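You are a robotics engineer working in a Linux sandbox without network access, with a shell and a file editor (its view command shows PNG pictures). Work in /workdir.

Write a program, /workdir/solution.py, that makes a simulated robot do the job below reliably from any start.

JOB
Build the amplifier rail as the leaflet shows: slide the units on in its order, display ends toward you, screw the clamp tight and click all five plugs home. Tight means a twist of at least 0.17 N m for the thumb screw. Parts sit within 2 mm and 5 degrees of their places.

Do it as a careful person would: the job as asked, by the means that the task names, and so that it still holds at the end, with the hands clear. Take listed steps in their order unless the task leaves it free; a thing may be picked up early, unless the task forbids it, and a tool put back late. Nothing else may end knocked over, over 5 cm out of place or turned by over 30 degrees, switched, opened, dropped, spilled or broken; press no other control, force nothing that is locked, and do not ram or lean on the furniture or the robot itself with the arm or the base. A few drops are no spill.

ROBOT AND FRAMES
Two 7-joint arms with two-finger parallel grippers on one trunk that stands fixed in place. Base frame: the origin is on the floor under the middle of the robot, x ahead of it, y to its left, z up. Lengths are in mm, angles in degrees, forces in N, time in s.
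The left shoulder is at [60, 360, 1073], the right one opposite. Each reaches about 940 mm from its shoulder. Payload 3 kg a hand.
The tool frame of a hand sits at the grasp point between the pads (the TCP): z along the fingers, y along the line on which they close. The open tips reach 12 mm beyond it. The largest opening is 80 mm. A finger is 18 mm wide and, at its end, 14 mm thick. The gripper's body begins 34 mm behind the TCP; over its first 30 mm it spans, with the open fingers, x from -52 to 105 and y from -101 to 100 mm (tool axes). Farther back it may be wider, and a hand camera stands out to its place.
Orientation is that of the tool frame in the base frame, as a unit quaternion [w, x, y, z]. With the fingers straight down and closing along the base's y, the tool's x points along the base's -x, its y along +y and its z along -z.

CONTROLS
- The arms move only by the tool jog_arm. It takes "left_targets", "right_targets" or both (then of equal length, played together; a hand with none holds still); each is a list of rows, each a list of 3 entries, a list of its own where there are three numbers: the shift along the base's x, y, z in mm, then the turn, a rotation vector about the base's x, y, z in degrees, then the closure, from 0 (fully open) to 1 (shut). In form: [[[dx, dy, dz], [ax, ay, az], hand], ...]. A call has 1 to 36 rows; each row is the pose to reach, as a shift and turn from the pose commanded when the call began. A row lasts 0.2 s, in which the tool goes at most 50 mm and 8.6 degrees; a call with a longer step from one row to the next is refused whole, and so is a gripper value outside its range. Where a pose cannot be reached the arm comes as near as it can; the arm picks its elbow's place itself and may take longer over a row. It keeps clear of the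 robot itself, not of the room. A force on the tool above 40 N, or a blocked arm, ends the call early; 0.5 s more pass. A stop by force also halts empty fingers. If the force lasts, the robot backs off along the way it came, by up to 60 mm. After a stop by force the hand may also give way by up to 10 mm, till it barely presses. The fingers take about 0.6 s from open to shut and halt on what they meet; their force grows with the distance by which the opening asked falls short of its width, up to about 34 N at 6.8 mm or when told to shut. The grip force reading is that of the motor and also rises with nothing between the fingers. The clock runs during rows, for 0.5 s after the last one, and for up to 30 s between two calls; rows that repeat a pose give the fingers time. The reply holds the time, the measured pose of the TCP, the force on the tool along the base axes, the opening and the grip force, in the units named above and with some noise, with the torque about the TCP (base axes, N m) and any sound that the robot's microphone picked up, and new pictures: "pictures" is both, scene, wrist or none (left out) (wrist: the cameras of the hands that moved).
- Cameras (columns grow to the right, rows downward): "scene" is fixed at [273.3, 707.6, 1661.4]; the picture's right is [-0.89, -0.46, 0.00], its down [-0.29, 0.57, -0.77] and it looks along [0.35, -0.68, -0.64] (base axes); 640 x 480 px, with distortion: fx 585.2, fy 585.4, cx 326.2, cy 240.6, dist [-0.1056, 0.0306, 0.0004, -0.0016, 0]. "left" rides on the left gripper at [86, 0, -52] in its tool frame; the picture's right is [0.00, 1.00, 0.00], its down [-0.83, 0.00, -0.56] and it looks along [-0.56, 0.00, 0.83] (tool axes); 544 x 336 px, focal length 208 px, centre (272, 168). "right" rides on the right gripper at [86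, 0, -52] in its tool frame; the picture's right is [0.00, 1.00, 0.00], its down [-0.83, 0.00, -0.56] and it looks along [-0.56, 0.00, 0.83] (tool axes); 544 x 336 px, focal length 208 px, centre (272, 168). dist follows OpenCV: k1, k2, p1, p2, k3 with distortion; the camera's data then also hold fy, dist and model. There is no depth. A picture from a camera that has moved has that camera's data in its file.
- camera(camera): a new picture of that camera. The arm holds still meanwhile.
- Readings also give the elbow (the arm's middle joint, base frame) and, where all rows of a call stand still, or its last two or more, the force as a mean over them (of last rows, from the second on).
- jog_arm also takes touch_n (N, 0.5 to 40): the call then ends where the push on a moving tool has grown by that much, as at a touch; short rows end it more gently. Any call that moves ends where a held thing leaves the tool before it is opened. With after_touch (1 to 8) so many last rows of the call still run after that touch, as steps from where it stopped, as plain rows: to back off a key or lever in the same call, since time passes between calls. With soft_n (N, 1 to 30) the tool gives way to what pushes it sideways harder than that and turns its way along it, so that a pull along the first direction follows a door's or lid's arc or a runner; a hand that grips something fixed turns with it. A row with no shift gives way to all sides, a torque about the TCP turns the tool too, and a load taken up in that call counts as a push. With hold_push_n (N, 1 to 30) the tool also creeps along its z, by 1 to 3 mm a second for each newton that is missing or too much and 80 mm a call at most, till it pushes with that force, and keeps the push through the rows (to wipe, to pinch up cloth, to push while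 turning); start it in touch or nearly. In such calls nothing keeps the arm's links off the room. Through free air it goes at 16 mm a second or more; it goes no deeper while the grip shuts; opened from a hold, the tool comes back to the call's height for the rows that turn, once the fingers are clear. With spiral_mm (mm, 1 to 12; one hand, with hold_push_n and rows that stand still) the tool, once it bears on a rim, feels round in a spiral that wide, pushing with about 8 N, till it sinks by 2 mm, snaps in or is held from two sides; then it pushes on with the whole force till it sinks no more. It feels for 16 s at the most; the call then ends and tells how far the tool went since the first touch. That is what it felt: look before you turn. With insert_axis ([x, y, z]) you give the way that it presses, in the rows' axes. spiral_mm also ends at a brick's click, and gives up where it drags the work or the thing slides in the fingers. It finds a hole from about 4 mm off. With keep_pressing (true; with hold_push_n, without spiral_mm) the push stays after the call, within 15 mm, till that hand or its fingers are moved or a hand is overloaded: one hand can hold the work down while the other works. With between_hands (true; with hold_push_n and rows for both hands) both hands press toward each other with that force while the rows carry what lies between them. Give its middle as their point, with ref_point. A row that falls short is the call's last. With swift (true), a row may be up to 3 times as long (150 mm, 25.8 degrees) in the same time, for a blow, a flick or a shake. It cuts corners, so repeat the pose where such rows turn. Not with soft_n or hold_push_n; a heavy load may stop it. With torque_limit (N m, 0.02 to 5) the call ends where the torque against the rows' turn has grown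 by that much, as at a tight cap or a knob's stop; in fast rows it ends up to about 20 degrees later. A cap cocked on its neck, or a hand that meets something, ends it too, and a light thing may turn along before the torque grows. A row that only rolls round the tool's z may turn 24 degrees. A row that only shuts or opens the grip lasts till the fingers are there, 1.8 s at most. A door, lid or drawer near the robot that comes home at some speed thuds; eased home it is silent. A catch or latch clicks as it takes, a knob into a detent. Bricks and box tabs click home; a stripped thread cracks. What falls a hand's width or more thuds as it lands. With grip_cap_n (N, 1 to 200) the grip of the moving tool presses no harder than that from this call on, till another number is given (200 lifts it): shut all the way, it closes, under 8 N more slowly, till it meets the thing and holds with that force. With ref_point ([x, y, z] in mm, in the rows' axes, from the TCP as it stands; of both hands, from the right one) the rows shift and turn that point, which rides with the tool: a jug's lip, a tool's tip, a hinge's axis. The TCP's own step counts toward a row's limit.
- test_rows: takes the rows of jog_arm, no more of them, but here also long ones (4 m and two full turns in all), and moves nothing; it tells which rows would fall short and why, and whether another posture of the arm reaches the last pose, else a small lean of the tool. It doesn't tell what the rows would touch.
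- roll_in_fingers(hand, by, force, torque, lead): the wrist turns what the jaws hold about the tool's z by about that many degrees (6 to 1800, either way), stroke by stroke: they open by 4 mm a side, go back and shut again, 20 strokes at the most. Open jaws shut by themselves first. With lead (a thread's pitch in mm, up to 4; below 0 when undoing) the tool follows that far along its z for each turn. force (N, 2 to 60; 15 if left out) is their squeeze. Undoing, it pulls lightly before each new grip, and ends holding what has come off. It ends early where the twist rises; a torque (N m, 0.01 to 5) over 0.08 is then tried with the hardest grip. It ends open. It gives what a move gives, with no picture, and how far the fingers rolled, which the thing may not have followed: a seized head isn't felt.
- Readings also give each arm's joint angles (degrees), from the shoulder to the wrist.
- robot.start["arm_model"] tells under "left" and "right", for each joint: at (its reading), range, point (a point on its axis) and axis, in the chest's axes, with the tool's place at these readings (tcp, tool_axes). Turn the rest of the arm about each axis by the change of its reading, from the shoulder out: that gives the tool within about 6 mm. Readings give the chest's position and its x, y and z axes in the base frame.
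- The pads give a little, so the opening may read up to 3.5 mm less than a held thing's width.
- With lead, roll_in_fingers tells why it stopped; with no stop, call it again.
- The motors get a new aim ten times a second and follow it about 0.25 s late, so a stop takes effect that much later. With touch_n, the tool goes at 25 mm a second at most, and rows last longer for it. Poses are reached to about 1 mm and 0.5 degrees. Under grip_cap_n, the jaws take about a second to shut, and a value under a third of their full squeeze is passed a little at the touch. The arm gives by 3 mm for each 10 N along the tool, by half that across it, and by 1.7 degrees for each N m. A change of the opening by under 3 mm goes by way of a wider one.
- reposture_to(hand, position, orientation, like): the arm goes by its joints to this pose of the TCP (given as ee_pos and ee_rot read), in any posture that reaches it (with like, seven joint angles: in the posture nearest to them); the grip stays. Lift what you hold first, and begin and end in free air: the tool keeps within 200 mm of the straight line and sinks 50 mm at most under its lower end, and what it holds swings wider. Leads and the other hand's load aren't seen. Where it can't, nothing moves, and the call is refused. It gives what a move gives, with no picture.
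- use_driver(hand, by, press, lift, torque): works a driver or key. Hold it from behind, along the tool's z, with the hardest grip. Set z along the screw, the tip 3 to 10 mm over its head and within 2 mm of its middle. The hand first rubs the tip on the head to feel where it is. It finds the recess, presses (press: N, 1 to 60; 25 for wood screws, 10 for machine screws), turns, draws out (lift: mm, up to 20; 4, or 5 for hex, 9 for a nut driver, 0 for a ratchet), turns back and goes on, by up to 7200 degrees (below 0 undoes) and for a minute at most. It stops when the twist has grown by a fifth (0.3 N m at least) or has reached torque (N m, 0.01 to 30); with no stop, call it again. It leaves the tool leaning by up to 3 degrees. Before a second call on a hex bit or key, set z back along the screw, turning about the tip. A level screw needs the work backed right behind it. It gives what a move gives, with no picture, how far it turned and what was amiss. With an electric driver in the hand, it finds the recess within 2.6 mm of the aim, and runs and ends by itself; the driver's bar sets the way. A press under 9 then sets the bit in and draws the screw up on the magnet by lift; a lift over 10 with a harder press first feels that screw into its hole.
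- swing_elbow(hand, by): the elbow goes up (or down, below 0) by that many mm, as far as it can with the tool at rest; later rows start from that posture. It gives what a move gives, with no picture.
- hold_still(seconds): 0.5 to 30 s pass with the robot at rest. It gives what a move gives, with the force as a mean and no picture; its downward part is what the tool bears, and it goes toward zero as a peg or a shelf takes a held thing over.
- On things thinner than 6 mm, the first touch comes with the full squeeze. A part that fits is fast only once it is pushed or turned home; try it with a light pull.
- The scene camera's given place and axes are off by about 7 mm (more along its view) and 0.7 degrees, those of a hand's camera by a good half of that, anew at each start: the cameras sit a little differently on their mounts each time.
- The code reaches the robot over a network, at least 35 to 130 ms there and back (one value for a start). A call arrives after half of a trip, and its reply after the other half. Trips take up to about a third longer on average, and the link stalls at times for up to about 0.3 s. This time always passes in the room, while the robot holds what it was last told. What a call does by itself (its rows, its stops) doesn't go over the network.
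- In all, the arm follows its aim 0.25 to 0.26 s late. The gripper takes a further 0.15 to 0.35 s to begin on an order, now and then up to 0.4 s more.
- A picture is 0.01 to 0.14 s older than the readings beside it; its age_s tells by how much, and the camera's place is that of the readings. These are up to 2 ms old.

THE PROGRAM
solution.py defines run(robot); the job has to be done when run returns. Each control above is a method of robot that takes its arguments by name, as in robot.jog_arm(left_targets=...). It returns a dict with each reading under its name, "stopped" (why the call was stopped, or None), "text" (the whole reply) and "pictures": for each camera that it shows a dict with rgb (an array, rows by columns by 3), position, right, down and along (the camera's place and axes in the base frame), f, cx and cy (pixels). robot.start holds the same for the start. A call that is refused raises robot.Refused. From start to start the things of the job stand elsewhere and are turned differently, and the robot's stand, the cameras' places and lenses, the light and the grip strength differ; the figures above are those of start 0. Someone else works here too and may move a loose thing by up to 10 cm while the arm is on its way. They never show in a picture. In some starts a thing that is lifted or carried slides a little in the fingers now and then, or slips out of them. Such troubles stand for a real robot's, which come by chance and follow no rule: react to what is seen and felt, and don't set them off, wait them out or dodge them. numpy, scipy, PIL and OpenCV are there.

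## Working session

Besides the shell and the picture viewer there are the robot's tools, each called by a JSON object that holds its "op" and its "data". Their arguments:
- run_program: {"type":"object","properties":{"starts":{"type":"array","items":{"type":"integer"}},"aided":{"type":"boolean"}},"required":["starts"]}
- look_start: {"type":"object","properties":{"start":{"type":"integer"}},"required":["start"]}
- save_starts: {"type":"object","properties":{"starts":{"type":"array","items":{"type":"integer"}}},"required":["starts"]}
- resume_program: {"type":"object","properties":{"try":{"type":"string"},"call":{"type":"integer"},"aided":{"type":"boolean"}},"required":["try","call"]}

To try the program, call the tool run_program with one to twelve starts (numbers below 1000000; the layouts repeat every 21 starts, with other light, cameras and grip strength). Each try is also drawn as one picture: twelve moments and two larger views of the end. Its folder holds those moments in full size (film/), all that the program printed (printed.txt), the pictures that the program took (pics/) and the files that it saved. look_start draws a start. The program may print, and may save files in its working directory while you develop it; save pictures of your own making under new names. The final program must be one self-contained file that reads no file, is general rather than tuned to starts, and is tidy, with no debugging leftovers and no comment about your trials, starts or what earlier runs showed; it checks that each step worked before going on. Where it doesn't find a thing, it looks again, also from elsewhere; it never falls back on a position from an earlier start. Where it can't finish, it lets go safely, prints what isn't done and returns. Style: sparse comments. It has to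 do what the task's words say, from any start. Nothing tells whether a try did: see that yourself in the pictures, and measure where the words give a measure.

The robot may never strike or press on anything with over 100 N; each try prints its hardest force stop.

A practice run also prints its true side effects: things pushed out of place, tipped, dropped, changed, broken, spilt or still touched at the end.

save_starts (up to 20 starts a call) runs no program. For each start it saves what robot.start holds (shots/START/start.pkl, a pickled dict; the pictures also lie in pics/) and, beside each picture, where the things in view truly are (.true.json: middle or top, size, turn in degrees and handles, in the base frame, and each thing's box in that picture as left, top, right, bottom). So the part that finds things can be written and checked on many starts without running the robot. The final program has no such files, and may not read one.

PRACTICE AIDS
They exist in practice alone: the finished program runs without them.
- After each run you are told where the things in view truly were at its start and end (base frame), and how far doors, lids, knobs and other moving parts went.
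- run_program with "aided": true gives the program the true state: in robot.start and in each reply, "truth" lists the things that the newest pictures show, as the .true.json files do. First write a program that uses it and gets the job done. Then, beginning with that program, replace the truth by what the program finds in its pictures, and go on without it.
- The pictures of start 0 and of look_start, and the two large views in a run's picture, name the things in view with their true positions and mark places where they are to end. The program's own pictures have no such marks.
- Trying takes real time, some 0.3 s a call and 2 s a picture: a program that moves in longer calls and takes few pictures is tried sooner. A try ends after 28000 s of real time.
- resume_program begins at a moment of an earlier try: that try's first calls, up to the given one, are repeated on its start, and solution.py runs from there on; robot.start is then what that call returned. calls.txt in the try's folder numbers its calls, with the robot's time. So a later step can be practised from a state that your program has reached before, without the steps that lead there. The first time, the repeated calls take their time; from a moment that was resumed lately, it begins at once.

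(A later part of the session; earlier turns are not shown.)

```bash
cd /workdir; cat src/e_arm.py src/f_plan.py src/g_bench.py
```

```text
# ---------------------------------------------------------------- arms

class Trouble(Exception):
    """A step did not go as planned."""


def pointing(yaw, lean=(0, 0, 0)):
    return turn(lean, 1) @ turn(Z, yaw) @ DOWN


class Arm:
    def __init__(self, robot, side):
        self.robot, self.side, self.sign = robot, side, 1 if side == "left" else -1
        self.model, self.chest = robot.start["arm_model"][side], np.array(robot.start["chest position"])
        self.shoulder, self.axes = self.chest + self.model["point"][0], unit(np.array(self.model["axis"]))
        self.mount, self.closure = np.zeros(6), 0.0
        self.load = self.hold = None
        self.take(robot.start)
        self.aim = self.pose
        self.lens = self.pose.inv() * camera_pose(robot.start["pictures"][side])
        self.home = Pose([350, 500, 1000] if side == "left" else [500, -370, 980], DOWN)

    def take(self, reply):
        read = {key[len(self.side) + 1:]: value for key, value in reply.items() if key.startswith(self.side)}
        self.pose = Pose(read["ee_pos"], Rotation.from_quat(np.roll(read["ee_rot"], -1)).as_matrix())
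        self.force, self.opening = np.array(read["contact_force"]), read["grip_width"]
        self.joints, self.elbow = np.array(read["joint angles"]), np.array(read["elbow"])
        self.text = reply["text"]
        return reply

    def stance(self, pose):
        """The fingers' lean, and their yaw counted within the last joint's range."""
        down = pose.R[:, 2]
        lean = unit(np.cross(-Z, down) + 1e-12) * angle(-Z, down)
        middle = heading(pose.p - self.shoulder) - 45 * self.sign
        off = (heading(turn(lean, -1) @ -pose.R[:, 0]) - middle + 180) % 360 - 180
        return lean, middle + off, off

    def wrist(self, pose):
        return pose(88 * unit(pose.local(self.shoulder) * [1, 1, 0]) - 207 * Z)

    def stretch(self, pose):
        return np.linalg.norm(self.wrist(pose) - self.shoulder)

    def reaches(self, pose):
        return 250 < self.stretch(pose) < 712 and abs(self.stance(pose)[2]) < 150

    def chain(self, joints):
        """The tool's pose, the joints' places and how the tool follows each joint."""
        link, places, axes = Pose(self.chest), [], []
        turns = turn(self.axes * (joints - self.model["at"])[:, None], 1)
        for point, axis, R in zip(np.array(self.model["point"]), self.axes, turns):
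            places.append(link(point))
            axes.append(link.R @ axis)
            link = link * Pose(point - R @ point, R)
        tool = link * Pose(self.model["tcp"], np.transpose(self.model["tool_axes"]))
        return tool, np.array(places), np.hstack([np.radians(np.cross(axes, tool.p - places)), axes]).T

    def follow(self, joints, pose):
        """The joints after a short step to the pose: the arm takes the smallest change."""
        for _ in range(2):
            tool, _, J = self.chain(joints)
            joints = joints + J.T @ np.linalg.solve(J @ J.T + 0.003 * np.eye(6), np.r_[pose.p - tool.p, rotvec(pose.R @ tool.R.T)])
        return joints

    def swivel(self, joints, degrees):
        """The joints with the elbow swung in toward the trunk and the tool where it was."""
        tool = self.chain(joints)[0]
        for _ in range(abs(degrees) // 5):
            idle = np.linalg.svd(self.chain(joints)[2])[2][-1]
            joints = self.follow(joints + 5 * idle * np.sign(idle[2] * self.sign * degrees), tool)
        return joints

    def links(self, joints):
        """The elbow and the forearm as balls."""
        elbow, wrist = self.chain(joints)[1][3:5]
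        return [(Thing("arm", DOT, Pose(elbow + k * (wrist - elbow))), 125 if k == 0 else 68) for k in (0, 0.25, 0.5, 0.75, 1)]

    def pieces(self, pose, opening):
        """The pieces of the hand, each with the room that it needs."""
        hand = [(Thing("hand", HAND, pose), 2), (Thing("hand", CAMERA, pose * CAMERA_PLACE), 2)]
        wrist = [(Thing("arm", DOT, Pose(p)), 62) for p in (pose(-160 * Z), pose(-220 * Z), self.wrist(pose))]
        return [(finger, 0) for finger in fingers(pose, opening)] + hand + wrist

    def steps(self, poses, mm=45.0, degrees=8.0, start=None):
        out = [start or self.aim]
        for goal in poses:
            a = out[-1]
            (lean0, yaw0, _), (lean1, yaw1, _) = self.stance(a), self.stance(goal)
            swing = np.hypot(np.linalg.norm(lean1 - lean0), yaw1 - yaw0) * 1.05
            count = int(max(1, np.ceil(np.linalg.norm(goal.p - a.p) / mm), np.ceil(swing / degrees)))
            for k in np.arange(1, count + 1) / count:
                R = pointing(yaw0 + k * (yaw1 - yaw0), lean0 + k * (lean1 - lean0))
                out.append(Pose(a.p + k * (goal.p - a.p), R))
        return out[1:]

    def rows(self, poses):
        rows = [[(p.p - self.aim.p).tolist(), rotvec(p.R @ self.aim.R.T).tolist(), self.closure] for p in poses]
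        return {f"{self.side}_targets": rows}

    def move(self, *poses, mm=45.0, degrees=8.0, rest=0, **options):
        """Goes through the poses; tells why it was stopped, if it was."""
        steps = self.steps(poses, mm, degrees)
        steps += steps[-1:] * rest
        while steps:
            count = 1 + sum(1 for _ in itertools.takewhile(lambda p: p.apart(self.aim)[1] < 160, steps[1:36]))
            stopped = self.take(self.robot.jog_arm(**self.rows(steps[:count]), **options))["stopped"]
            self.aim, steps = steps[count - 1], steps[count:]
            if stopped or "hold_push_n" in options or max(self.pose.apart(self.aim)) > 10:
                self.aim = self.pose
                return stopped or "the arm fell short"
        return None

    def go(self, *poses, **options):
        stopped = self.move(*poses, **options)
        if stopped:
            raise Trouble(stopped)

    def true(self, pose):
        """The aim that leads to the pose if the arm stays as far off its aim as it is now."""
        return Pose(pose.p + self.aim.p - self.pose.p, pose.R @ self.pose.R.T @ self.aim.R)

    def grip(self, opening):
        self.closure = float(np.clip(1 - opening / 80, 0, 1))
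        self.move(self.aim, rest=2)

    def tuck(self, degrees):
        like = self.swivel(self.joints, degrees).tolist()
        turned = np.roll(Rotation.from_matrix(self.aim.R).as_quat(), 1).tolist()
        self.take(self.robot.reposture_to(hand=self.side, position=self.aim.p.tolist(), orientation=turned, like=like))
        self.aim = self.pose

    def look(self):
        picture = self.robot.camera(camera=self.side)["pictures"][self.side]
        self.pose = camera_pose(picture) * self.lens.inv()
        return View(picture, self.mount, self.pose, self.opening)


# ---------------------------------------------------------------- room and grips

EXTRA_ROOM = {"leaflet": 8, "walls": 12}
PAD = grid(np.linspace(-8, 8, 9), [0], np.linspace(-5.5, 11, 9))
HULL = np.vstack([FINGER_TIP.corners * [1, 0, 1], HAND.corners, CAMERA_PLACE(CAMERA.corners)])
HULL_ROOM = np.where(np.arange(len(HULL)) < 8, 1.3, 4.0)


def in_the_way(pieces, things, margin):
    """The first of the things that leaves one of the pieces too little room."""
    for thing in things:
        for piece, room in pieces:
            room += margin + EXTRA_ROOM.get(thing.name, 0)
            if gap(piece, thing, room + 1) < room:
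                return thing
    return None


def fits(arm, tool, opening, things, margin):
    """Tells whether the hand can stand there, with that margin to its sides."""
    return (arm.reaches(tool) and not in_the_way(arm.pieces(tool.moved(3 * Z), opening), things, margin)
            and not in_the_way(arm.pieces(tool, opening), things, min(margin, 0.5)))


def headroom(R):
    """How high over a level surface the tool has to stay when it is turned like this."""
    return (HULL_ROOM - HULL @ R[2]).max()


class Grip:
    """The tool's pose in a part's frame, and the width between the pads."""

    def __init__(self, pose, width, cost=0.0):
        self.pose, self.width, self.cost = pose, width, cost

    def opening(self, margin):
        return min(80.0, self.width + 2 * max(margin, 1) + 3)


def blocks(part):
    """The blocks of a part that pads can pinch, with the axes to close along."""
    if part.name == "screw":
        return [(np.array([-3, -12, 44]), np.array([3, 12, 58]), [1]), (np.array([-3, -6, 22]), np.array([3, 6, 42]), [1])]
    return [(part.shape.lo[0], part.shape.hi[0], [0, 1, 2])]


def grips(part):
    """All ways to pinch the part where it lies, the safest first."""
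    out, base = [], part.pose(part.shape.points)[:, 2].min()
    for lo, hi, axes in blocks(part):
        middle, half = part.pose((lo + hi) / 2), (hi - lo) / 2
        for axis in axes:
            closing = part.pose.R[:, axis]
            if abs(closing[2]) > 0.65:
                continue
            along = unit(np.cross(closing, Z))
            up = np.cross(along, closing)
            shifts = np.linspace(-1, 1, 9) * (np.abs(along @ part.pose.R) @ half + 7)
            for lean, side in itertools.product((0, -15, 15, -30, 30, -40, 40, -45, 45, -50, 50, -55, 55), (1, -1)):
                down = turn(closing, lean) @ -up
                R = np.array([np.cross(side * closing, down), side * closing, down]).T
                lowest = max(3.0, (base + headroom(R) - middle[2]) / up[2])
                spots = middle + grid(shifts, lowest + np.array([0, 3, 7, 12])) @ [along, up]
                pads = part.pose.local(spots[:, None] + PAD @ R.T)
                touch = ((pads > lo) & (pads < hi)).all(2)
                for spot, pad, on in zip(spots, pads, touch):
                    if on.sum() >= 10:
                        lever = np.linalg.norm(pad[on].mean(0) - (lo + hi) / 2)
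                        cost = 25 / on.sum() + lever / 20 + (lean / 45) ** 2
                        out.append(Grip(part.pose.inv() * Pose(spot, R), 2 * half[axis], cost))
    return sorted(out, key=lambda grip: grip.cost)


def mounting_grips(name):
    """The grips with which a part can be put in its place."""
    if name == "screw":
        ways = [([3.5 * np.sin(np.radians(78.6)) * -1, 0, 51.7], lean) for lean in (-34, -40, -28)]
    elif "plug" in name:
        ways = [([x, 0, 22.5], lean) for lean in (0, -10, 10) for x in (-5, 5)]
    else:
        x, z = {"gateway": (0, 27), "clamp": (3, 17)}.get(name, (5, 27))
        ways = [([x, 0, z], lean) for lean in (0, 10)]
    width = SHAPES[name].size[1]
    return [Grip(Pose(spot, turn(Y, lean) @ pointing(yaw)), width) for spot, lean in ways for yaw in (180, 0)]


# ---------------------------------------------------------------- the bench

# Where each hand looks from, in the rail's frame: x, y and yaw.
TOUR = {
    "right": [(30, -30, 20), (170, -20, 190), (120, 10, 240), (340, -40, 230), (300, -140, 70), (420, -70, 100),
              (440, 70, 90), (300, 50, 30)],
    "left": [(-30, -130, 70), (-120, -20, -10), (-200, -60, -80), (-230, 40, 70), (-200, -130, 100), (-70, -90, 140)],
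}


class Bench:
    """What is known about the things on the bench, and the moves that find out more."""

    def __init__(self, robot):
        self.robot, self.left, self.right = robot, Arm(robot, "left"), Arm(robot, "right")
        self.rail, self.room, self.fittings, self.mounted, self.loose = None, [], [], [], []

    @property
    def things(self):
        return self.fittings + self.mounted + self.loose

    def around(self, *but):
        return [thing for thing in self.things + self.room if thing not in but]

    # moving

    def swing_for(self, arm, way):
        """How far the elbow has to be swung in for the arm to pass along the way; None if nothing helps."""
        tall = [thing for thing in self.around() if thing.name in ("leaflet", "walls", "bench")]
        steps = arm.steps(way[1:], 40, 10, way[0])
        for pose in steps:
            load = [(arm.load.at(pose * arm.hold.pose.inv()), 0)] if arm.load else []
            if arm.stretch(pose) > 716 or in_the_way(arm.pieces(pose, arm.opening) + load, [t for t in tall if t.name != "bench"], -3):
                return None
        first, limits = arm.joints, np.array(arm.model["range"]) + [3, -3]
        for pose in arm.steps(way[:1]):
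            first = arm.follow(first, pose)
        for swing in (0, 35, 70, 105, -35):
            joints = arm.swivel(first, swing)
            for pose in steps:
                before, joints = joints, arm.follow(joints, pose)
                if ((joints < limits[:, 0]) | (joints > limits[:, 1]) | (np.abs(joints - before) > 35)).any() \
                        or in_the_way(arm.links(joints), tall, 0):
                    break
            else:
                return swing
        return None

    def route(self, arm, goal):
        """A way up over everything, across and down that keeps off the leaflet and the walls, and its swing."""
        tops = [thing.pose(thing.shape.corners)[:, 2].max() for thing in self.things if thing.name != "leaflet"]
        hull = np.vstack([HULL, arm.hold.pose.local(arm.load.shape.corners)]) if arm.load else HULL
        hang = max(-(hull @ pose.R[2]).min() for pose in arm.steps([goal], 1000, 15) + [arm.aim])
        height = max(tops + [TABLE + 45]) + 12 + hang
        up, over = (Pose([*pose.p[:2], max(height, pose.p[2])], pose.R) for pose in (arm.aim, goal))
        ways = [[up, over, goal]]
        for lo, hi in (((-150, -150, 130), (400, 20, 300)), ((0, -150, 130), (300, -60, 300))) if self.rail else ():
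            inner = [Pose(self.rail.pose(np.clip(self.rail.pose.local(end.p), lo, hi)), end.R) for end in (up, over)]
            ways.append([up, *inner, over, goal])
        for way in ways:
            swing = self.swing_for(arm, way)
            if swing is not None:
                return way, swing
        return None

    def travel(self, arm, goal, short=0.0):
        """Goes to the goal, or stays that much above it."""
        other = self.left if arm is self.right else self.right
        if goal is not arm.home and other.aim.apart(other.home)[0] > 40:
            self.travel(other, other.home)
        way, swing = self.route(arm, goal) or ([], 0)
        if not way:
            raise Trouble("no free way for the arm")
        if swing:
            arm.go(way[0].moved(20 * Z))
        for _ in range(abs(swing) // 35):
            arm.tuck(35 * np.sign(swing))
        arm.go(*way[:-2], way[-2].moved(max(0, goal.p[2] + short - way[-2].p[2]) * Z), goal.moved(short * Z), rest=1)

    # looking

    def look(self, arm):
        view = arm.look()
        bare = grid(np.arange(-370, 600, 8), np.arange(-210, 130, 8), [0.2])
        bare = self.rail.pose(bare) if self.rail else grid(np.arange(560, 850, 8), np.arange(-500, 200, 8), [TABLE])
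        bare = bare[view.shows(bare)]
        bare = bare[view.shows(bare, self.things)]
        if len(bare) < 20:
            raise Trouble("the bench is not in view")
        paint(view, view.project(bare))
        if self.rail:
            ground = self.rail.pose.local(view.ground())
            view.on_bench = ((ground > BENCH.lo + 6) & (ground < BENCH.hi - 6))[..., :2].all(2)
        return view

    def tour(self, arm):
        for x, y, yaw in TOUR[arm.side]:
            pose = self.rail.pose * Pose([x, y, 160], pointing(yaw))
            while arm.stretch(pose) > 700:
                pose = pose.moved(10 * unit((arm.shoulder - pose.p) * [1, 1, 0]))
            self.travel(arm, pose)
            yield self.look(arm)

    def find_rail(self):
        for x, y, yaw in ((600, -220, 0), (660, -280, 70), (620, -80, -40), (660, -150, 130)):
            self.travel(self.right, Pose([x, y, 920], pointing(yaw)))
            view = self.look(self.right)
            spots = spots_for("rail", [view], ((560, 950), (-500, 200)), [])
            found = [thing for _, spot in spots[:3] if (thing := search_at("rail", spot, [view], []))]
            rail = max(found, key=lambda thing: thing.score, default=None)
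            if rail and rail.score > PLAUSIBLE:
                self.rail, self.fittings = rail, [rail]
                self.room = [Thing("bench", BENCH, rail.pose), Thing("walls", WALLS, rail.pose)]
                return view
        raise Trouble("the rail was not found")

    def viewpoints(self, arm, target):
        """Poses that show the target from close by, with their drawbacks."""
        out = []
        for yaw in range(0, 360, 20):
            R = pointing(yaw)
            for height, back in itertools.product((45, 65, 95), (0, 50, 110)):
                eye = R @ arm.lens.p
                pose = Pose(target + height * Z + turn(Z, yaw) @ X * (0.55 * (-eye[2] - height) - back) - eye * [1, 1, 0], R)
                if pose.p[2] > TABLE + 54 and fits(arm, pose, 80, self.around(), 5):
                    out.append((height + back, pose))
                    break
        return out

    def close_views(self, target, count=2):
        """Pictures of the target from different sides."""
        arm = self.right
        if not arm.reaches(Pose(target + 10 * Z, DOWN)):
            arm = min((self.left, self.right), key=lambda a: np.linalg.norm(a.shoulder - target))
        arm.closure = 0.0
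        options, views, yaws = self.viewpoints(arm, target), [], []

        def drawback(option):
            yaw = arm.stance(option[1])[1]
            alike = sum(max(0, 100 - abs((yaw - used + 180) % 360 - 180)) for used in yaws)
            return option[0] + 1.5 * alike + 0.15 * abs(yaw - arm.stance(arm.aim)[1])

        for _ in range(min(count, len(options))):
            pose = min(options, key=drawback)[1]
            self.travel(arm, pose)
            views.append(self.look(arm))
            yaws.append(arm.stance(pose)[1])
        return views
```

```bash
cd /workdir; cat dev/dv.py dev/hook.py dev/collect.py dev/cal.py dev/det.py dev/dbg.py dev/mont.py dev/t2.py truthlib.py
```

```text
import glob,pickle,sys,json
sys.path.insert(0,'/workdir')
from mont import mont,load,rd
import truthlib
for f in sorted(glob.glob('/workdir/src/[a-z]_*.py')): exec(compile(open(f).read(),f,'exec'))
RAIL,BOARD=SHAPES['rail'],SHAPES['board']
def mkview(s,mount):
    tool=Pose(s['tcp'],s['R']); w=s['hands'][s['hand']][2] if 'hands' in s else 80
    return View(s,mount,tool,w)
def draw(view,things,others=(),z=4,pad=14,gain=1.3,box=None):
    U=[edge_points(t,view,list(others)+list(things)) for t in things]
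    uv=np.vstack([u[1] for u in U])
    if not len(uv): return np.zeros((10,10,3),np.uint8)
    lo=np.maximum(uv.min(0)-pad,0).astype(int); hi=np.minimum(uv.max(0)+pad,view.size).astype(int)
    if box is not None: lo,hi=np.array(box[:2]),np.array(box[2:])
    im=(255*(view.rgb[lo[1]:hi[1],lo[0]:hi[0],::-1]/255)**(1/gain)).astype(np.uint8)
    im=cv2.resize(im,None,fx=z,fy=z,interpolation=cv2.INTER_CUBIC)
    for p in uv: cv2.circle(im,tuple(np.round(((p-lo+.5)*z-.5)*16).astype(int)),10,(255,0,255),-1,cv2.LINE_AA,4)
    return cv2.rotate(im,cv2.ROTATE_180)
def shapefit(make,par,items,fixed=(),reaches=(3,2,1.5,1.5,1,1),others=()):
    """items: list of (thing,views); alternate pose fit and parameter fit"""
    keys=[k for k in par if k not in fixed]
    for reach in reaches:
        sh=make(**par)
        for t,vs in items: t.shape=sh; fit([t],vs,others,reaches=(reach,))
        alt=[make(**{**par,k:par[k]+1e-4}) for k in keys]
        Js,Os,Ws=[],[],[]
        for n,(t,vs) in enumerate(items):
            for v in vs:
                P,uv,nr=edge_points(t,v,others)
                if len(P)<5: continue
                e=t.pose.local(v.camera.p); base=sh.outline(e)[0]; L=t.pose.local(P)
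                idx=np.linalg.norm(L[:,None]-base[None],axis=2).argmin(1)
                o,w=find_edges(v,uv,nr,reach); J=np.zeros((len(P),len(keys)+6*len(items)))
                for j,a in enumerate(alt):
                    b=a.outline(e)[0]
                    if len(b)==len(base): J[:,j]=((v.project(t.pose(b[idx]))-uv)*nr).sum(1)/1e-4
                for j in range(6):
                    d=np.zeros(6); d[j]=1e-3
                    J[:,len(keys)+6*n+j]=((v.project(Pose(t.pose.p+d[:3],turn(d[3:],1)@t.pose.R)(L))-uv)*nr).sum(1)/1e-3
                Js.append(J);Os.append(o);Ws.append(w)
        J,o,w0=np.vstack(Js),np.concatenate(Os),np.concatenate(Ws)
        Pr=np.eye(J.shape[1])*.3
        for n,(t,vs) in enumerate(items): a=len(keys)+6*n; Pr[a:a+6,a:a+6]=t.slack
        s=np.zeros(J.shape[1])
        for _ in range(5):
            w=w0/(1+((o-J@s)/(.4*reach))**2)**2; H=J.T@(J*w[:,None])+Pr; s=np.linalg.solve(H,J.T@(w*o))
        for j,k in enumerate(keys): par[k]+=s[j]
    sd=np.sqrt(np.diag(np.linalg.inv(H)))*.4
    print(' '.join('%s=%.2f(%.2f)'%(k,par[k],sd[j]) for j,k in enumerate(keys)),'| med res %.2f'%np.median(np.abs(o[w0>.5])))
    return par
def shots(run,start):
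    out=[]
    with open(f'/workdir/runs/{run:03d}_start{start}/shots.pk','rb') as f:
        while True:
            try: p=pickle.load(f)
            except EOFError: return out
            p['rgb']=cv2.imdecode(p.pop('png'),cv2.IMREAD_COLOR); out.append(p)
def mkv(s,mount): return View(s,mount,Pose(s['tcp'],s['R']),s['opening'])
np.set_printoptions(suppress=True,linewidth=170)


# ======== development hooks (not part of the final program)
import pickle, time, sys
np.set_printoptions(suppress=True, linewidth=170)
LOG = []; TAG = ['']; TRUTH = {}
def _look(self):
    shot = self.robot.camera(camera=self.side); picture = shot["pictures"][self.side]
    self.pose = camera_pose(picture) * self.lens.inv()
    p = {k: picture[k] for k in ('position', 'right', 'down', 'along', 'f', 'cx', 'cy')}
    p.update(png=cv2.imencode('.png', picture['rgb'])[1], name=TAG[0], hand=self.side, tcp=self.pose.p, R=self.pose.R, truth=shot.get('truth'), opening=self.opening, mount=self.mount.copy(), elbow=self.elbow, joints=self.joints)
    for q in shot.get('truth') or []:
        if 'size' in q: TRUTH[(q['name'], tuple(q['centre']))] = q
    LOG.append(p)
    with open('shots.pk', 'ab') as f: pickle.dump(p, f)
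    return View(picture, self.mount, self.pose, self.opening)
Arm.look = _look
def run(robot):
    b = Bench(robot)
    b.travel(b.left, b.left.home); b.travel(b.right, b.right.home); b.right.tuck()
    TAG[0] = 'first'; b.find_rail(); print('rail', b.rail.pose.p.round(1), round(b.rail.score, 2), b.right.elbow)
    for arm in (b.right, b.left):
        TAG[0] = 'tour'; list(b.tour(arm))
    T = list(TRUTH.values())
    for q in T:
        c = np.array(q['centre'])
        if 'leaflet' in q['name']:
            b.fittings.append(Thing('leaflet', SHAPES['leaflet'], Pose([*c[:2], 740], turn(Z, q['yaw'])) * Pose([0, -98, 0], turn(X, -30))))
        elif 'board' in q['name']:
            b.fittings.append(Thing('board', SHAPES['board'], Pose([*c[:2], 740], turn(Z, q['yaw']))))
    P = [q for q in T if any(k in q['name'] for k in ('plug', 'unit', 'amplifier', 'clamp', 'screw')) and not any(k in q['name'] for k in ('board', 'leaflet'))]
    for q in P:
        b.loose.append(Thing('x', Shape().solid(span(40), span(40), (-5, q['foot_top_z'][1] - q['centre'][2])), Pose(q['centre'])))
    for q in sorted(P, key=lambda q: -q['centre'][1]):
        if q['name'] == 'rail amplifier' and q['centre'][0] < 880 and q['centre'][1] > -550: continue
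        TAG[0] = 'close %s %s' % (q['name'], q['centre'])
        try: b.close_views(np.array(q['centre'], float))
        except Trouble as e: print(TAG[0], e)
    print('elbow y min', min(p['elbow'][1] for p in LOG if p['hand'] == 'right') - b.rail.pose.p[1] + 613)
    r = b.right; r.aim = r.pose
    t = robot.test_rows(right_targets=[[[0, 0, 20], [0, 0, 0], 0], [[600, 0, 20], [0, 0, 0], 0]])
    if abs(b.rail.pose.p[1] + 87) < 20: open('test_rows.txt', 'w').write(repr(t))
from dv import *
import time
NOM={0:(725,-37),1:(725,-37),2:(775,-37),3:(725,-87),4:(775,-37),5:(725,-87),6:(725,-37),7:(725,-37),8:(775,-37),9:(725,-137),10:(725,-87)}
class Fake:
    def __init__(s,n): s.start=pickle.load(open(f'/workdir/shots/{n%21}/start.pkl','rb'))
def bench(n): return Bench(Fake(n))
def see(b,s):
    arm=b.left if s['hand']=='left' else b.right
    arm.look=lambda: mkv(s,arm.mount)
    return b.look(arm)
if __name__=='__main__':
  b=bench(0); a=b.right; q=np.array([9.4,13.7,5.2,124.9,-1.9,41.5,15.8])
  for q in (q,np.array([-7.9,54.9,-0.3,59.,0.4,66.2,-8.7])):
   for d in (40,70,100):
    q2=a.swivel(q,d); print(d,q2.round(),a.chain(q2)[1][3].round(),(a.chain((q+q2)/2)[0].p-a.chain(q)[0].p).round(1))
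  for n in NOM:
    S=shots(23 if n==3 else 24,n); b=bench(n); v=see(b,S[0]); t0=time.time()
    sp=spots_for('rail',[v],((560,950),(-500,200)),[])
    print(n,[(round(x,2),p.round().tolist()) for x,p in sp[:3]])
    for x,p in sp[:3]:
        t=search_at('rail',p,[v],[])
        if t: print('    ',(t.pose.p[:2]-NOM[n]).round(1),round(heading(t.pose.R[:,0]),1),round(t.score,2),round(t.support,2))
    t=Thing('rail',RAIL,Pose([*NOM[n],740],turn(Z,-90))); fit([t],[v],reaches=(5,4,3,2,1.5)); print('   true',(t.pose.p[:2]-NOM[n]).round(1),round(rate(t,[v]),2),round(t.support,2),round(time.time()-t0,1))
from cal import *
from st5 import cmp
def prep(n,run):
    S=shots(run,n); b=bench(n); k=sum(s['name']=='first' for s in S)
    V=[see(b,s) for s in [S[0]]+S[k:k+2]]
    rail=Thing('rail',RAIL,Pose([*NOM[n],740],turn(Z,-90))); calibrate(rail,V); b.rail=rail; b.fittings=[rail]
    b.room = [Thing("bench", BENCH, rail.pose), Thing("walls", WALLS, rail.pose)]
    V=[see(b,s) for s in S if s['name'] in('first','tour')]
    L=[v for v in V if v.mount is b.left.mount and v.inside(v.project(rail.middle))]
    if L: calibrate(rail.at(rail.pose),L)
    T={}
    for s in S:
        for q in s['truth'] or []:
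            if 'size' in q: T.setdefault((q['name'],tuple(q['centre'])),q)
    return S,b,V,list(T.values())
def wrong(t,T):
    from st5 import TN
    key=TN.get(t.name,'rail amplifier'); C=[q for q in T if key in q['name']]
    q=min(C,key=lambda q:np.linalg.norm(t.middle-q['centre']))
    dy=(heading(t.pose.R[:,0])-q['yaw']+180)%360-180
    if 'amplifier' not in t.name and t.name!='gateway': dy=(dy+90)%180-90
    return np.linalg.norm(t.middle-q['centre'])>2.5 or abs(angle(t.pose.R[:,2],Z)-q['tilt'])>4 or (q['tilt']<5 and abs(dy)>3)
def short(t,T):
    return '%s%s%.2f'%(t.name[:3],'~' if t.slack is FREE else ' ',t.quality)+(' WRONG[%s]'%cmp(t,T) if wrong(t,T) else '')
if __name__=='__main__':
  for n in map(int,sys.argv[1:]):
    S,b,V,T=prep(n,23 if n==3 else 24 if n<11 else 25); t0=time.time(); rail=b.rail
    L=find_leaflet(rail,V); q=[q for q in T if 'leaflet' in q['name']][0]
    out=['%d leaf %.2f %s %.1f'%(n,L.support,(L.pose.p+98*turn(Z,q['yaw'])@Y-q['centre'])[:2].round(),heading(L.pose.R[:,0])-q['yaw'])]
    others=[rail,L]; c=rail.pose(BENCH.corners); area=np.c_[c.min(0)+15,c.max(0)-15][:2]
    for name in ['board']+PARTS:
        t=find(name,V,area,others)
        if t: others.append(t); out.append(short(t,T))
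        else: out.append(name+' MISSING')
    print(' | '.join(out),'%.0fs'%(time.time()-t0)); out=[]; t0=time.time(); b.fittings=others[:3]; b.loose=others[3:]
    for tag in dict.fromkeys(s['name'] for s in S if s['name'].startswith('close')):
        c=np.array(eval(tag[tag.index('['):])); t=min(b.loose,key=lambda t:np.linalg.norm(t.middle-c))
        if np.linalg.norm(t.middle-c)>30: continue
        C=[see(b,s) for s in S if s['name']==tag]
        r=search_at(t.name,t.pose((t.shape.lo[0]+t.shape.hi[0])/2),C,[o for o in others if o is not t])
        out.append(short(r,T) if r else t.name+' NONE')
    print('   close:',' | '.join(out),'%.0fs'%(time.time()-t0),flush=True)
from det import *
pal=dict(table=(120,120,120),shade=(90,90,90),white=(255,255,255),beige=(120,200,255),grey=(255,0,255),steel=(255,200,150),plate=(90,40,40),black=(0,0,0),blue=(255,0,0),red=(0,0,255),yellow=(0,255,255),teal=(160,160,0),green=(0,255,0),orange=(0,120,255))
def pm(v):
    im=np.einsum('kij,kc->ijc',v.paints[:14]/255,np.array([pal[k] for k in PAINTS])).astype(np.uint8); im[~v.free]//=3; return im
def tile(v,c,things=(),others=(),mm=55,size=250):
    uv=v.project(c); h=int(mm*208/np.linalg.norm(v.camera.p-c)); out=[]
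    for k,src in enumerate((v.rgb[...,::-1].astype(np.uint8),pm(v))):
        im=cv2.resize(cv2.getRectSubPix(src,(2*h+1,2*h+1),tuple(uv)),(size,size),interpolation=cv2.INTER_CUBIC)
        for t in things if k==0 else ():
            for p in edge_points(t,v,list(others))[1]: cv2.circle(im,tuple(np.round(((p-uv+h+.5)*size/(2*h+1)-.5)*16).astype(int)),10,(255,0,255),-1,cv2.LINE_AA,4)
        out.append(cv2.rotate(im,cv2.ROTATE_180))
    return np.hstack(out)
if __name__=='__main__':
  ims=[]
  for n,key,name,k in ((1,'gateway','gateway',0),(4,'amplifier plug','white plug',0),(8,'amplifier plug','white plug',3),(9,'end unit','end unit',0),(9,'amplifier plug','white plug',1),(6,'screw','screw',0)):
    S,b,V,T=prep(n,24); tag=[t for t in dict.fromkeys(s['name'] for s in S) if key in t][k]; c=np.array(eval(tag[tag.index('['):]))
    C=[see(b,s) for s in S if s['name']==tag]; r=search_at(name,c,C,[b.rail])
    print(n,tag,r and short(r,T),r and (round(r.score,2),round(r.support,2)))
    ims+=[tile(v,c,[r] if r else []) for v in C]
  for n in (3,4,6):
    S,b,V,T=prep(n,23 if n==3 else 24); c=np.array([q['centre'] for q in T if 'clamp' in q['name']][0]); cc=b.rail.pose(BENCH.corners); area=np.c_[cc.min(0)+15,cc.max(0)-15][:2]
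    r=search_at('clamp',c,V,[b.rail]); print(n,c,short(r,T),np.round(spots_for('clamp',V,area,[b.rail])[:7]).tolist())
    ims+=[tile(v,c,[r]) for v in best_views(c,V,[],1)]
  mont(ims,3)
import pickle,cv2,numpy as np,sys,glob
def mont(ims,cols,out='/workdir/v/a.png'):
    H=max(i.shape[0] for i in ims);W=max(i.shape[1] for i in ims)
    ims=[cv2.copyMakeBorder(i,0,H-i.shape[0],0,W-i.shape[1],cv2.BORDER_CONSTANT) for i in ims]
    while len(ims)%cols: ims.append(np.zeros_like(ims[0]))
    cv2.imwrite(out,np.vstack([np.hstack(ims[i:i+cols]) for i in range(0,len(ims),cols)]))
def rd(n): return sorted(glob.glob('/workdir/runs/%03d_*'%int(n)))[0]
def load(n): return pickle.load(open(rd(n)+'/shots.pkl','rb'))
def view(S,idx,cols=3,crop=None,z=1,rot=True,out='/workdir/v/a.png',gain=1):
    ims=[]
    for i in idx:
        im=np.ascontiguousarray(S[i]['rgb'][:,:,::-1])
        if gain!=1: im=(255*(im/255.)**(1/gain)).astype(np.uint8)
        if crop: im=im[crop[1]:crop[3],crop[0]:crop[2]]
        if rot: im=cv2.rotate(im,cv2.ROTATE_180)
        if z!=1: im=cv2.resize(im,None,fx=z,fy=z,interpolation=cv2.INTER_CUBIC)
        im=im.copy(); cv2.putText(im,str(i),(3,16),0,0.6,(0,255,255),1); ims.append(im)
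    mont(ims,cols,out)
from det import *
ims=[]
def seam(t,views):
    out=[]
    for y in (11,-11):
        s=0
        for v in views:
            pts=np.vstack([grid(np.linspace(-4.5,4.5,7),[0],[36]),grid([-6.1,6.1],[0],np.linspace(20,34,5))])
            ok=v.shows(t.pose(pts+[0,y,.1]),[t]); d=np.linalg.norm(v.camera.p-t.middle)/v.f
            if not ok.any(): continue
            ys=y+np.arange(-1,1.1,.25)
            prof=lambda off: np.array([np.log(sample(v.smooth,v.project(t.pose(pts[ok]+[0,a+off,0]))).mean(1)+4).mean() for a in ys])
            s+=ok.sum()/12*(np.minimum(prof(2*d),prof(-2*d))-prof(0)).max()
        out.append(s)
    return np.round(out,3)
for n in (1,3,4,5,6,8,9,10):
    S,b,V,T=prep(n,23 if n==3 else 24); q=[q for q in T if 'end unit' in q['name']][0]
    t=Thing('end unit',SHAPES['end unit'],Pose([*q['centre'][:2],740],turn(Z,q['yaw']))); bv=best_views(t.middle,V,[]); fit([t],bv)
    C=[see(b,s) for s in S if 'close end unit' in s['name']]
    noise=[np.median(np.linalg.norm(v.smooth[:,2:]-v.smooth[:,:-2],axis=2))/2 for v in (V[0],V[-1])]
    print(n,seam(t,bv),[seam(t,[v]) for v in C],'noise',np.round(noise,2),'mean',round(V[0].rgb.mean()))
    if n in (3,4,9):
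        g=grid(np.arange(420,-280,-1.5),np.arange(-440,680,1.5),[0])[:,[1,0,2]]; P=b.rail.pose(g); acc=np.zeros((len(g),3)); w=np.zeros(len(g))+1e-9
        for v in V:
            k=v.shows(P)*(200/np.linalg.norm(P-v.camera.p,axis=1))**12; acc+=k[:,None]*sample(v.rgb,v.project(P)); w+=k
        im=(acc/w[:,None]).reshape(-1,len(np.arange(-440,680,1.5)),3)[...,::-1].astype(np.uint8).copy()
        cv2.rectangle(im,(int((440-387)/1.5),int((420-375)/1.5)),(int((440+613)/1.5),int((420+225)/1.5)),(0,255,0),1); ims.append(im)
mont(ims,2)
import json
def truth(i):
    seen={}
    for c in ['scene','left','right']:
        for t in json.load(open(f'/workdir/shots/{i}/pics/000_{c}.true.json'))['things']:
            seen[(t['name'],tuple(t.get('centre',t.get('top',[0]))))]=t
    return [t for k,t in sorted(seen.items())]
```

```bash
cd /workdir; cat dev/exp17.py dev/ex.py; ls runs | tail -30; ls runs/*024*/ | head -40
```

```text
import sys; sys.path[:0]=['/workdir/dev','/workdir']
from lab import *
def run(robot):
    L,R=Arm(robot,'left'),Arm(robot,'right')
    L.move(Pose([350,500,1000],DOWN))
    R.mount[:]=[.44,-2.55,.71,.05,-.15,.03]
    rail=Thing('rail',RAIL,P(724.9,-86.9,-89.94))
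    seat=lambda x,z=0: rail.pose*Pose([x,0,FLANGE-SLOT+z])
    R.move(Pose([600,-300,950],DOWN)); tuck(R)
    camto(R,[790,-39,750],150,pointing(0)); v=snap(R,'screw')
    best=None
    for yaw in range(-180,180,10):
        M=turn(Z,yaw)@turn(Y,78); t=Thing('s',SHAPES['screw'],Pose(np.array([790,-39,748])-M[:,2]*29,M))
        fit([t],[v],[rail],reaches=(5,3,2))
        if best is None or t.support>best.support: best=t
    t=best; t.slack=slack([3,3,1],[2,2,5]); fit([t],[v],[rail]); print(t.pose.p,t.pose([0,0,51]),angle(t.pose.R[:,2],Z),t.support)
    def grasp(t,lean,up):
        yaw=heading(t.pose.R[:,2])+180
        return Pose(t.pose([0,0,51])+up*Z,turn(Z,yaw)@turn(Y,-lean)@pointing(0 if lean==0 else 180))
    G=t.pose.inv()*Pose(t.pose([0,0,29])+5*Z,grasp(t,0,0).R)
    G=pick(R,t,G,10)
    if R.opening<5: return
    M=turn(Z,180)@turn(Y,78); goal=Pose([640,-20,743.2],M); goal=Pose([660,-120,743.2],M).moved([-40,90,0])
    if travel(R,goal.moved(8*Z)*G): say(R,'lost'); return
    G,v=inhand(R,t,G); R.move(goal.moved(-3*Z)*G,mm=1,touch_n=2); say(R,'laid'); R.grip(36); t.pose=R.pose*G.inv(); R.move(R.aim.moved(40*Z),mm=10)
    v=snap(R,'laid'); t.slack=slack([3,3,1],[2,2,5]); fit([t],[v],[rail]); print(t.pose.p,t.pose([0,0,51]),angle(t.pose.R[:,2],Z),t.support); screw=t
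    t=Thing('clamp',SHAPES['clamp'],P(579,-313,168))
    G=pick(R,t,Pose([3,0,17],pointing(0)),50)
    if travel(R,seat(146,12)*G): say(R,'lost'); return
    G,v=inhand(R,t,G,[rail]); R.move(seat(146,-3)*G,mm=1,touch_n=2); say(R,'set'); z=rail.pose.local((R.pose*G.inv()).p)[2]-14.6; print(z)
    R.move(seat(146,z)*G); R.move(seat(110,z)*G,mm=4,touch_n=10); G,v=inhand(R,t,G,[rail]); R.move(R.aim.moved(rail.pose.R[:,0]*(BOSS-rail.pose.local(t.pose.p)[0])),mm=3); say(R,'there'); R.grip(58); R.move(R.aim.moved(45*Z),mm=20)
    v=snap(R,'clamp'); t.pose=seat(BOSS); t.slack=slack(2,3); fit([t],[v],[rail]); print('  seen',rail.pose.local(t.pose.p).round(2),t.support); clamp=t
    t=screw; g=grasp(t,45,3.5); R.closure=1-40/80
    travel(R,g.moved(30*Z)); say(R,'over'); v=snap(R,'pre'); fit([t],[v],[rail]); g=grasp(t,45,3.5); print(t.pose([0,0,51]),t.support)
    R.move(g,mm=3,touch_n=4); say(R,'down'); R.grip(0); say(R,'grip'); G=t.pose.inv()*R.pose
    hole=lambda z,a: Pose(clamp.pose([0,0,20+z]),turn(Z,a))
    a=min(range(0,360,5),key=lambda a:(hole(0,a)*G).R[:,2]@unit(np.array([-1,-1,0.])))
    if travel(R,hole(15,a)*G,900): say(R,'lost'); return
    G,v=inhand(R,t,G,[rail,clamp]); R.move(hole(3,a)*G,rest=1); snap(R,'near'); print(R.stance(R.pose))
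    for z in (1,-1,-3,-6,-9,-12,-14,-15,-16,-17):
        s=R.move(hole(z,a)*G,mm=1,rest=2); say(R,'z %d'%z)
        if R.force[2]>5: break
    snap(R,'in'); R.grip(36); R.move(R.aim.moved(-R.aim.R[:,2]*30+10*Z),mm=10); snap(R,'left')
    top=Pose(clamp.pose([0,0,60]),pointing(90))
    travel(R,top.moved(30*Z)); v=snap(R,'top'); t.pose=hole(-15,0); t.slack=slack([1,1,4],2); fit([t],[v],[rail,clamp]); print('standing',rail.pose.local(t.pose.p),angle(t.pose.R[:,2],Z),t.support)
    R.move(Pose(t.pose([0,0,55]),top.R),mm=5,touch_n=4); say(R,'on head')
    for k in range(4):
        R.take(robot.roll_in_fingers(hand='right',by=900,force=15,torque=0.25,lead=1.0)); R.aim=R.pose; say(R,'roll'); v=snap(R,'rolled')
        t.slack=slack([1,1,4],2); fit([t],[v],[rail,clamp]); print('tip',rail.pose.local(t.pose.p),t.support,R.stance(R.pose)[1])
import numpy as np, pickle
from scipy.spatial.transform import Rotation as Rot
DOWN=np.diag([-1.,1,-1])
def Rz(a): return Rot.from_euler('z',a,degrees=True).as_matrix()
def Ry(a): return Rot.from_euler('y',a,degrees=True).as_matrix()
def Rx(a): return Rot.from_euler('x',a,degrees=True).as_matrix()
class Ex:
    def __init__(s,robot):
        s.r=robot; s.last=dict(robot.start); s.g={'left':0,'right':0}; s.shots=[]; s.cmd={h:s.pose(h) for h in ('left','right')}; s.quiet=False
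    def pose(s,h):
        q=s.last[h+'_ee_rot']
        return np.array(s.last[h+'_ee_pos'],float),Rot.from_quat([q[1],q[2],q[3],q[0]]).as_matrix()
    def go(s,h,p,R=None,g=None,step=45,ang=8,hold=0,**kw):
        p0,R0=s.cmd[h]
        if R is None: R=R0
        if g is not None: s.g[h]=g
        d=np.array(p,float)-p0; w=Rot.from_matrix(R@R0.T).as_rotvec(degrees=True)
        n=int(max(1,np.ceil(np.linalg.norm(d)/step),np.ceil(np.linalg.norm(w)/ang)))
        rows=[[(d*k/n).tolist(),(w*k/n).tolist(),s.g[h]] for k in range(1,n+1)]
        rows+=[rows[-1]]*hold
        o=s.r.jog_arm(**{h+'_targets':rows},**kw); s.last.update(o)
        p1,R1=s.pose(h)
        s.cmd[h]=(np.array(p,float),R) if not o['stopped'] and np.linalg.norm(p1-p)<8 else (p1,R1)
        if not s.quiet or o['stopped']: print(h,'->',np.round(p,1),'at',p1,'rot err %.2f'%np.degrees(Rot.from_matrix(R@R1.T).magnitude()),o['stopped'],'F',o[h+'_contact_force'],'w',o[h+'_grip_width'],'gf',o[h+'_grasp_force'],'t',o['clock'],{k:v for k,v in o.items() if 'sound' in k or 'heard' in k})
        return o
    def shot(s,h,name=''):
        o=s.r.camera(camera=h); s.last.update(o)
        p=dict(o['pictures'][h]); p['name']=name; p['truth']=o.get('truth'); p['hand']=h
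        if h!='scene': p['tcp'],p['R']=s.pose(h)
        p['hands']={k:s.pose(k)+(s.last[k+'_grip_width'],) for k in ('left','right')}
        s.shots.append(p); return o
    def save(s): pickle.dump(s.shots,open('shots.pkl','wb'))
    def cam_to(s,h,target,dist,R):
        along=R@np.array([-0.5622,0,0.827])
        c=np.array(target,float)-along*dist
        return s.go(h,c-R@np.array([86,0,-52.]),R,hold=1)
def look(e,h,cam,target,roll_up=(0,0,1)):
    a=np.array(target,float)-cam; a/=np.linalg.norm(a)
    d=np.array(roll_up,float); d-=a*(d@a); d/=np.linalg.norm(d); r=np.cross(d,a)
    M=np.array([[0,1,0],[-0.827,0,-0.5622],[-0.5622,0,0.827]]).T
    R=np.array([r,d,a]).T@M.T
    e.go(h,np.array(cam)-R@np.array([86,0,-52.]),R,hold=1)
008_start4
008_start5
008_start6
008_start7
008_start8
009_start7
010_start3
011_start3
012_start3
013_start3
014_start3
015_start3
016_start3
017_start3
018_start3
019_start3
020_start3
021_start3
022_start3
023_start3
024_start0
024_start1
024_start10
024_start2
024_start4
024_start5
024_start6
024_start7
024_start8
024_start9
runs/024_start0/:
calls.txt
film
film.png
pics
printed.txt
shots.pk
solution.py

runs/024_start1/:
calls.txt
film
film.png
pics
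printed.txt
shots.pk
solution.py

runs/024_start10/:
calls.txt
film
film.png
pics
printed.txt
shots.pk
solution.py
test_rows.txt

runs/024_start2/:
calls.txt
film
film.png
pics
printed.txt
shots.pk
solution.py

runs/024_start4/:
calls.txt
film
```

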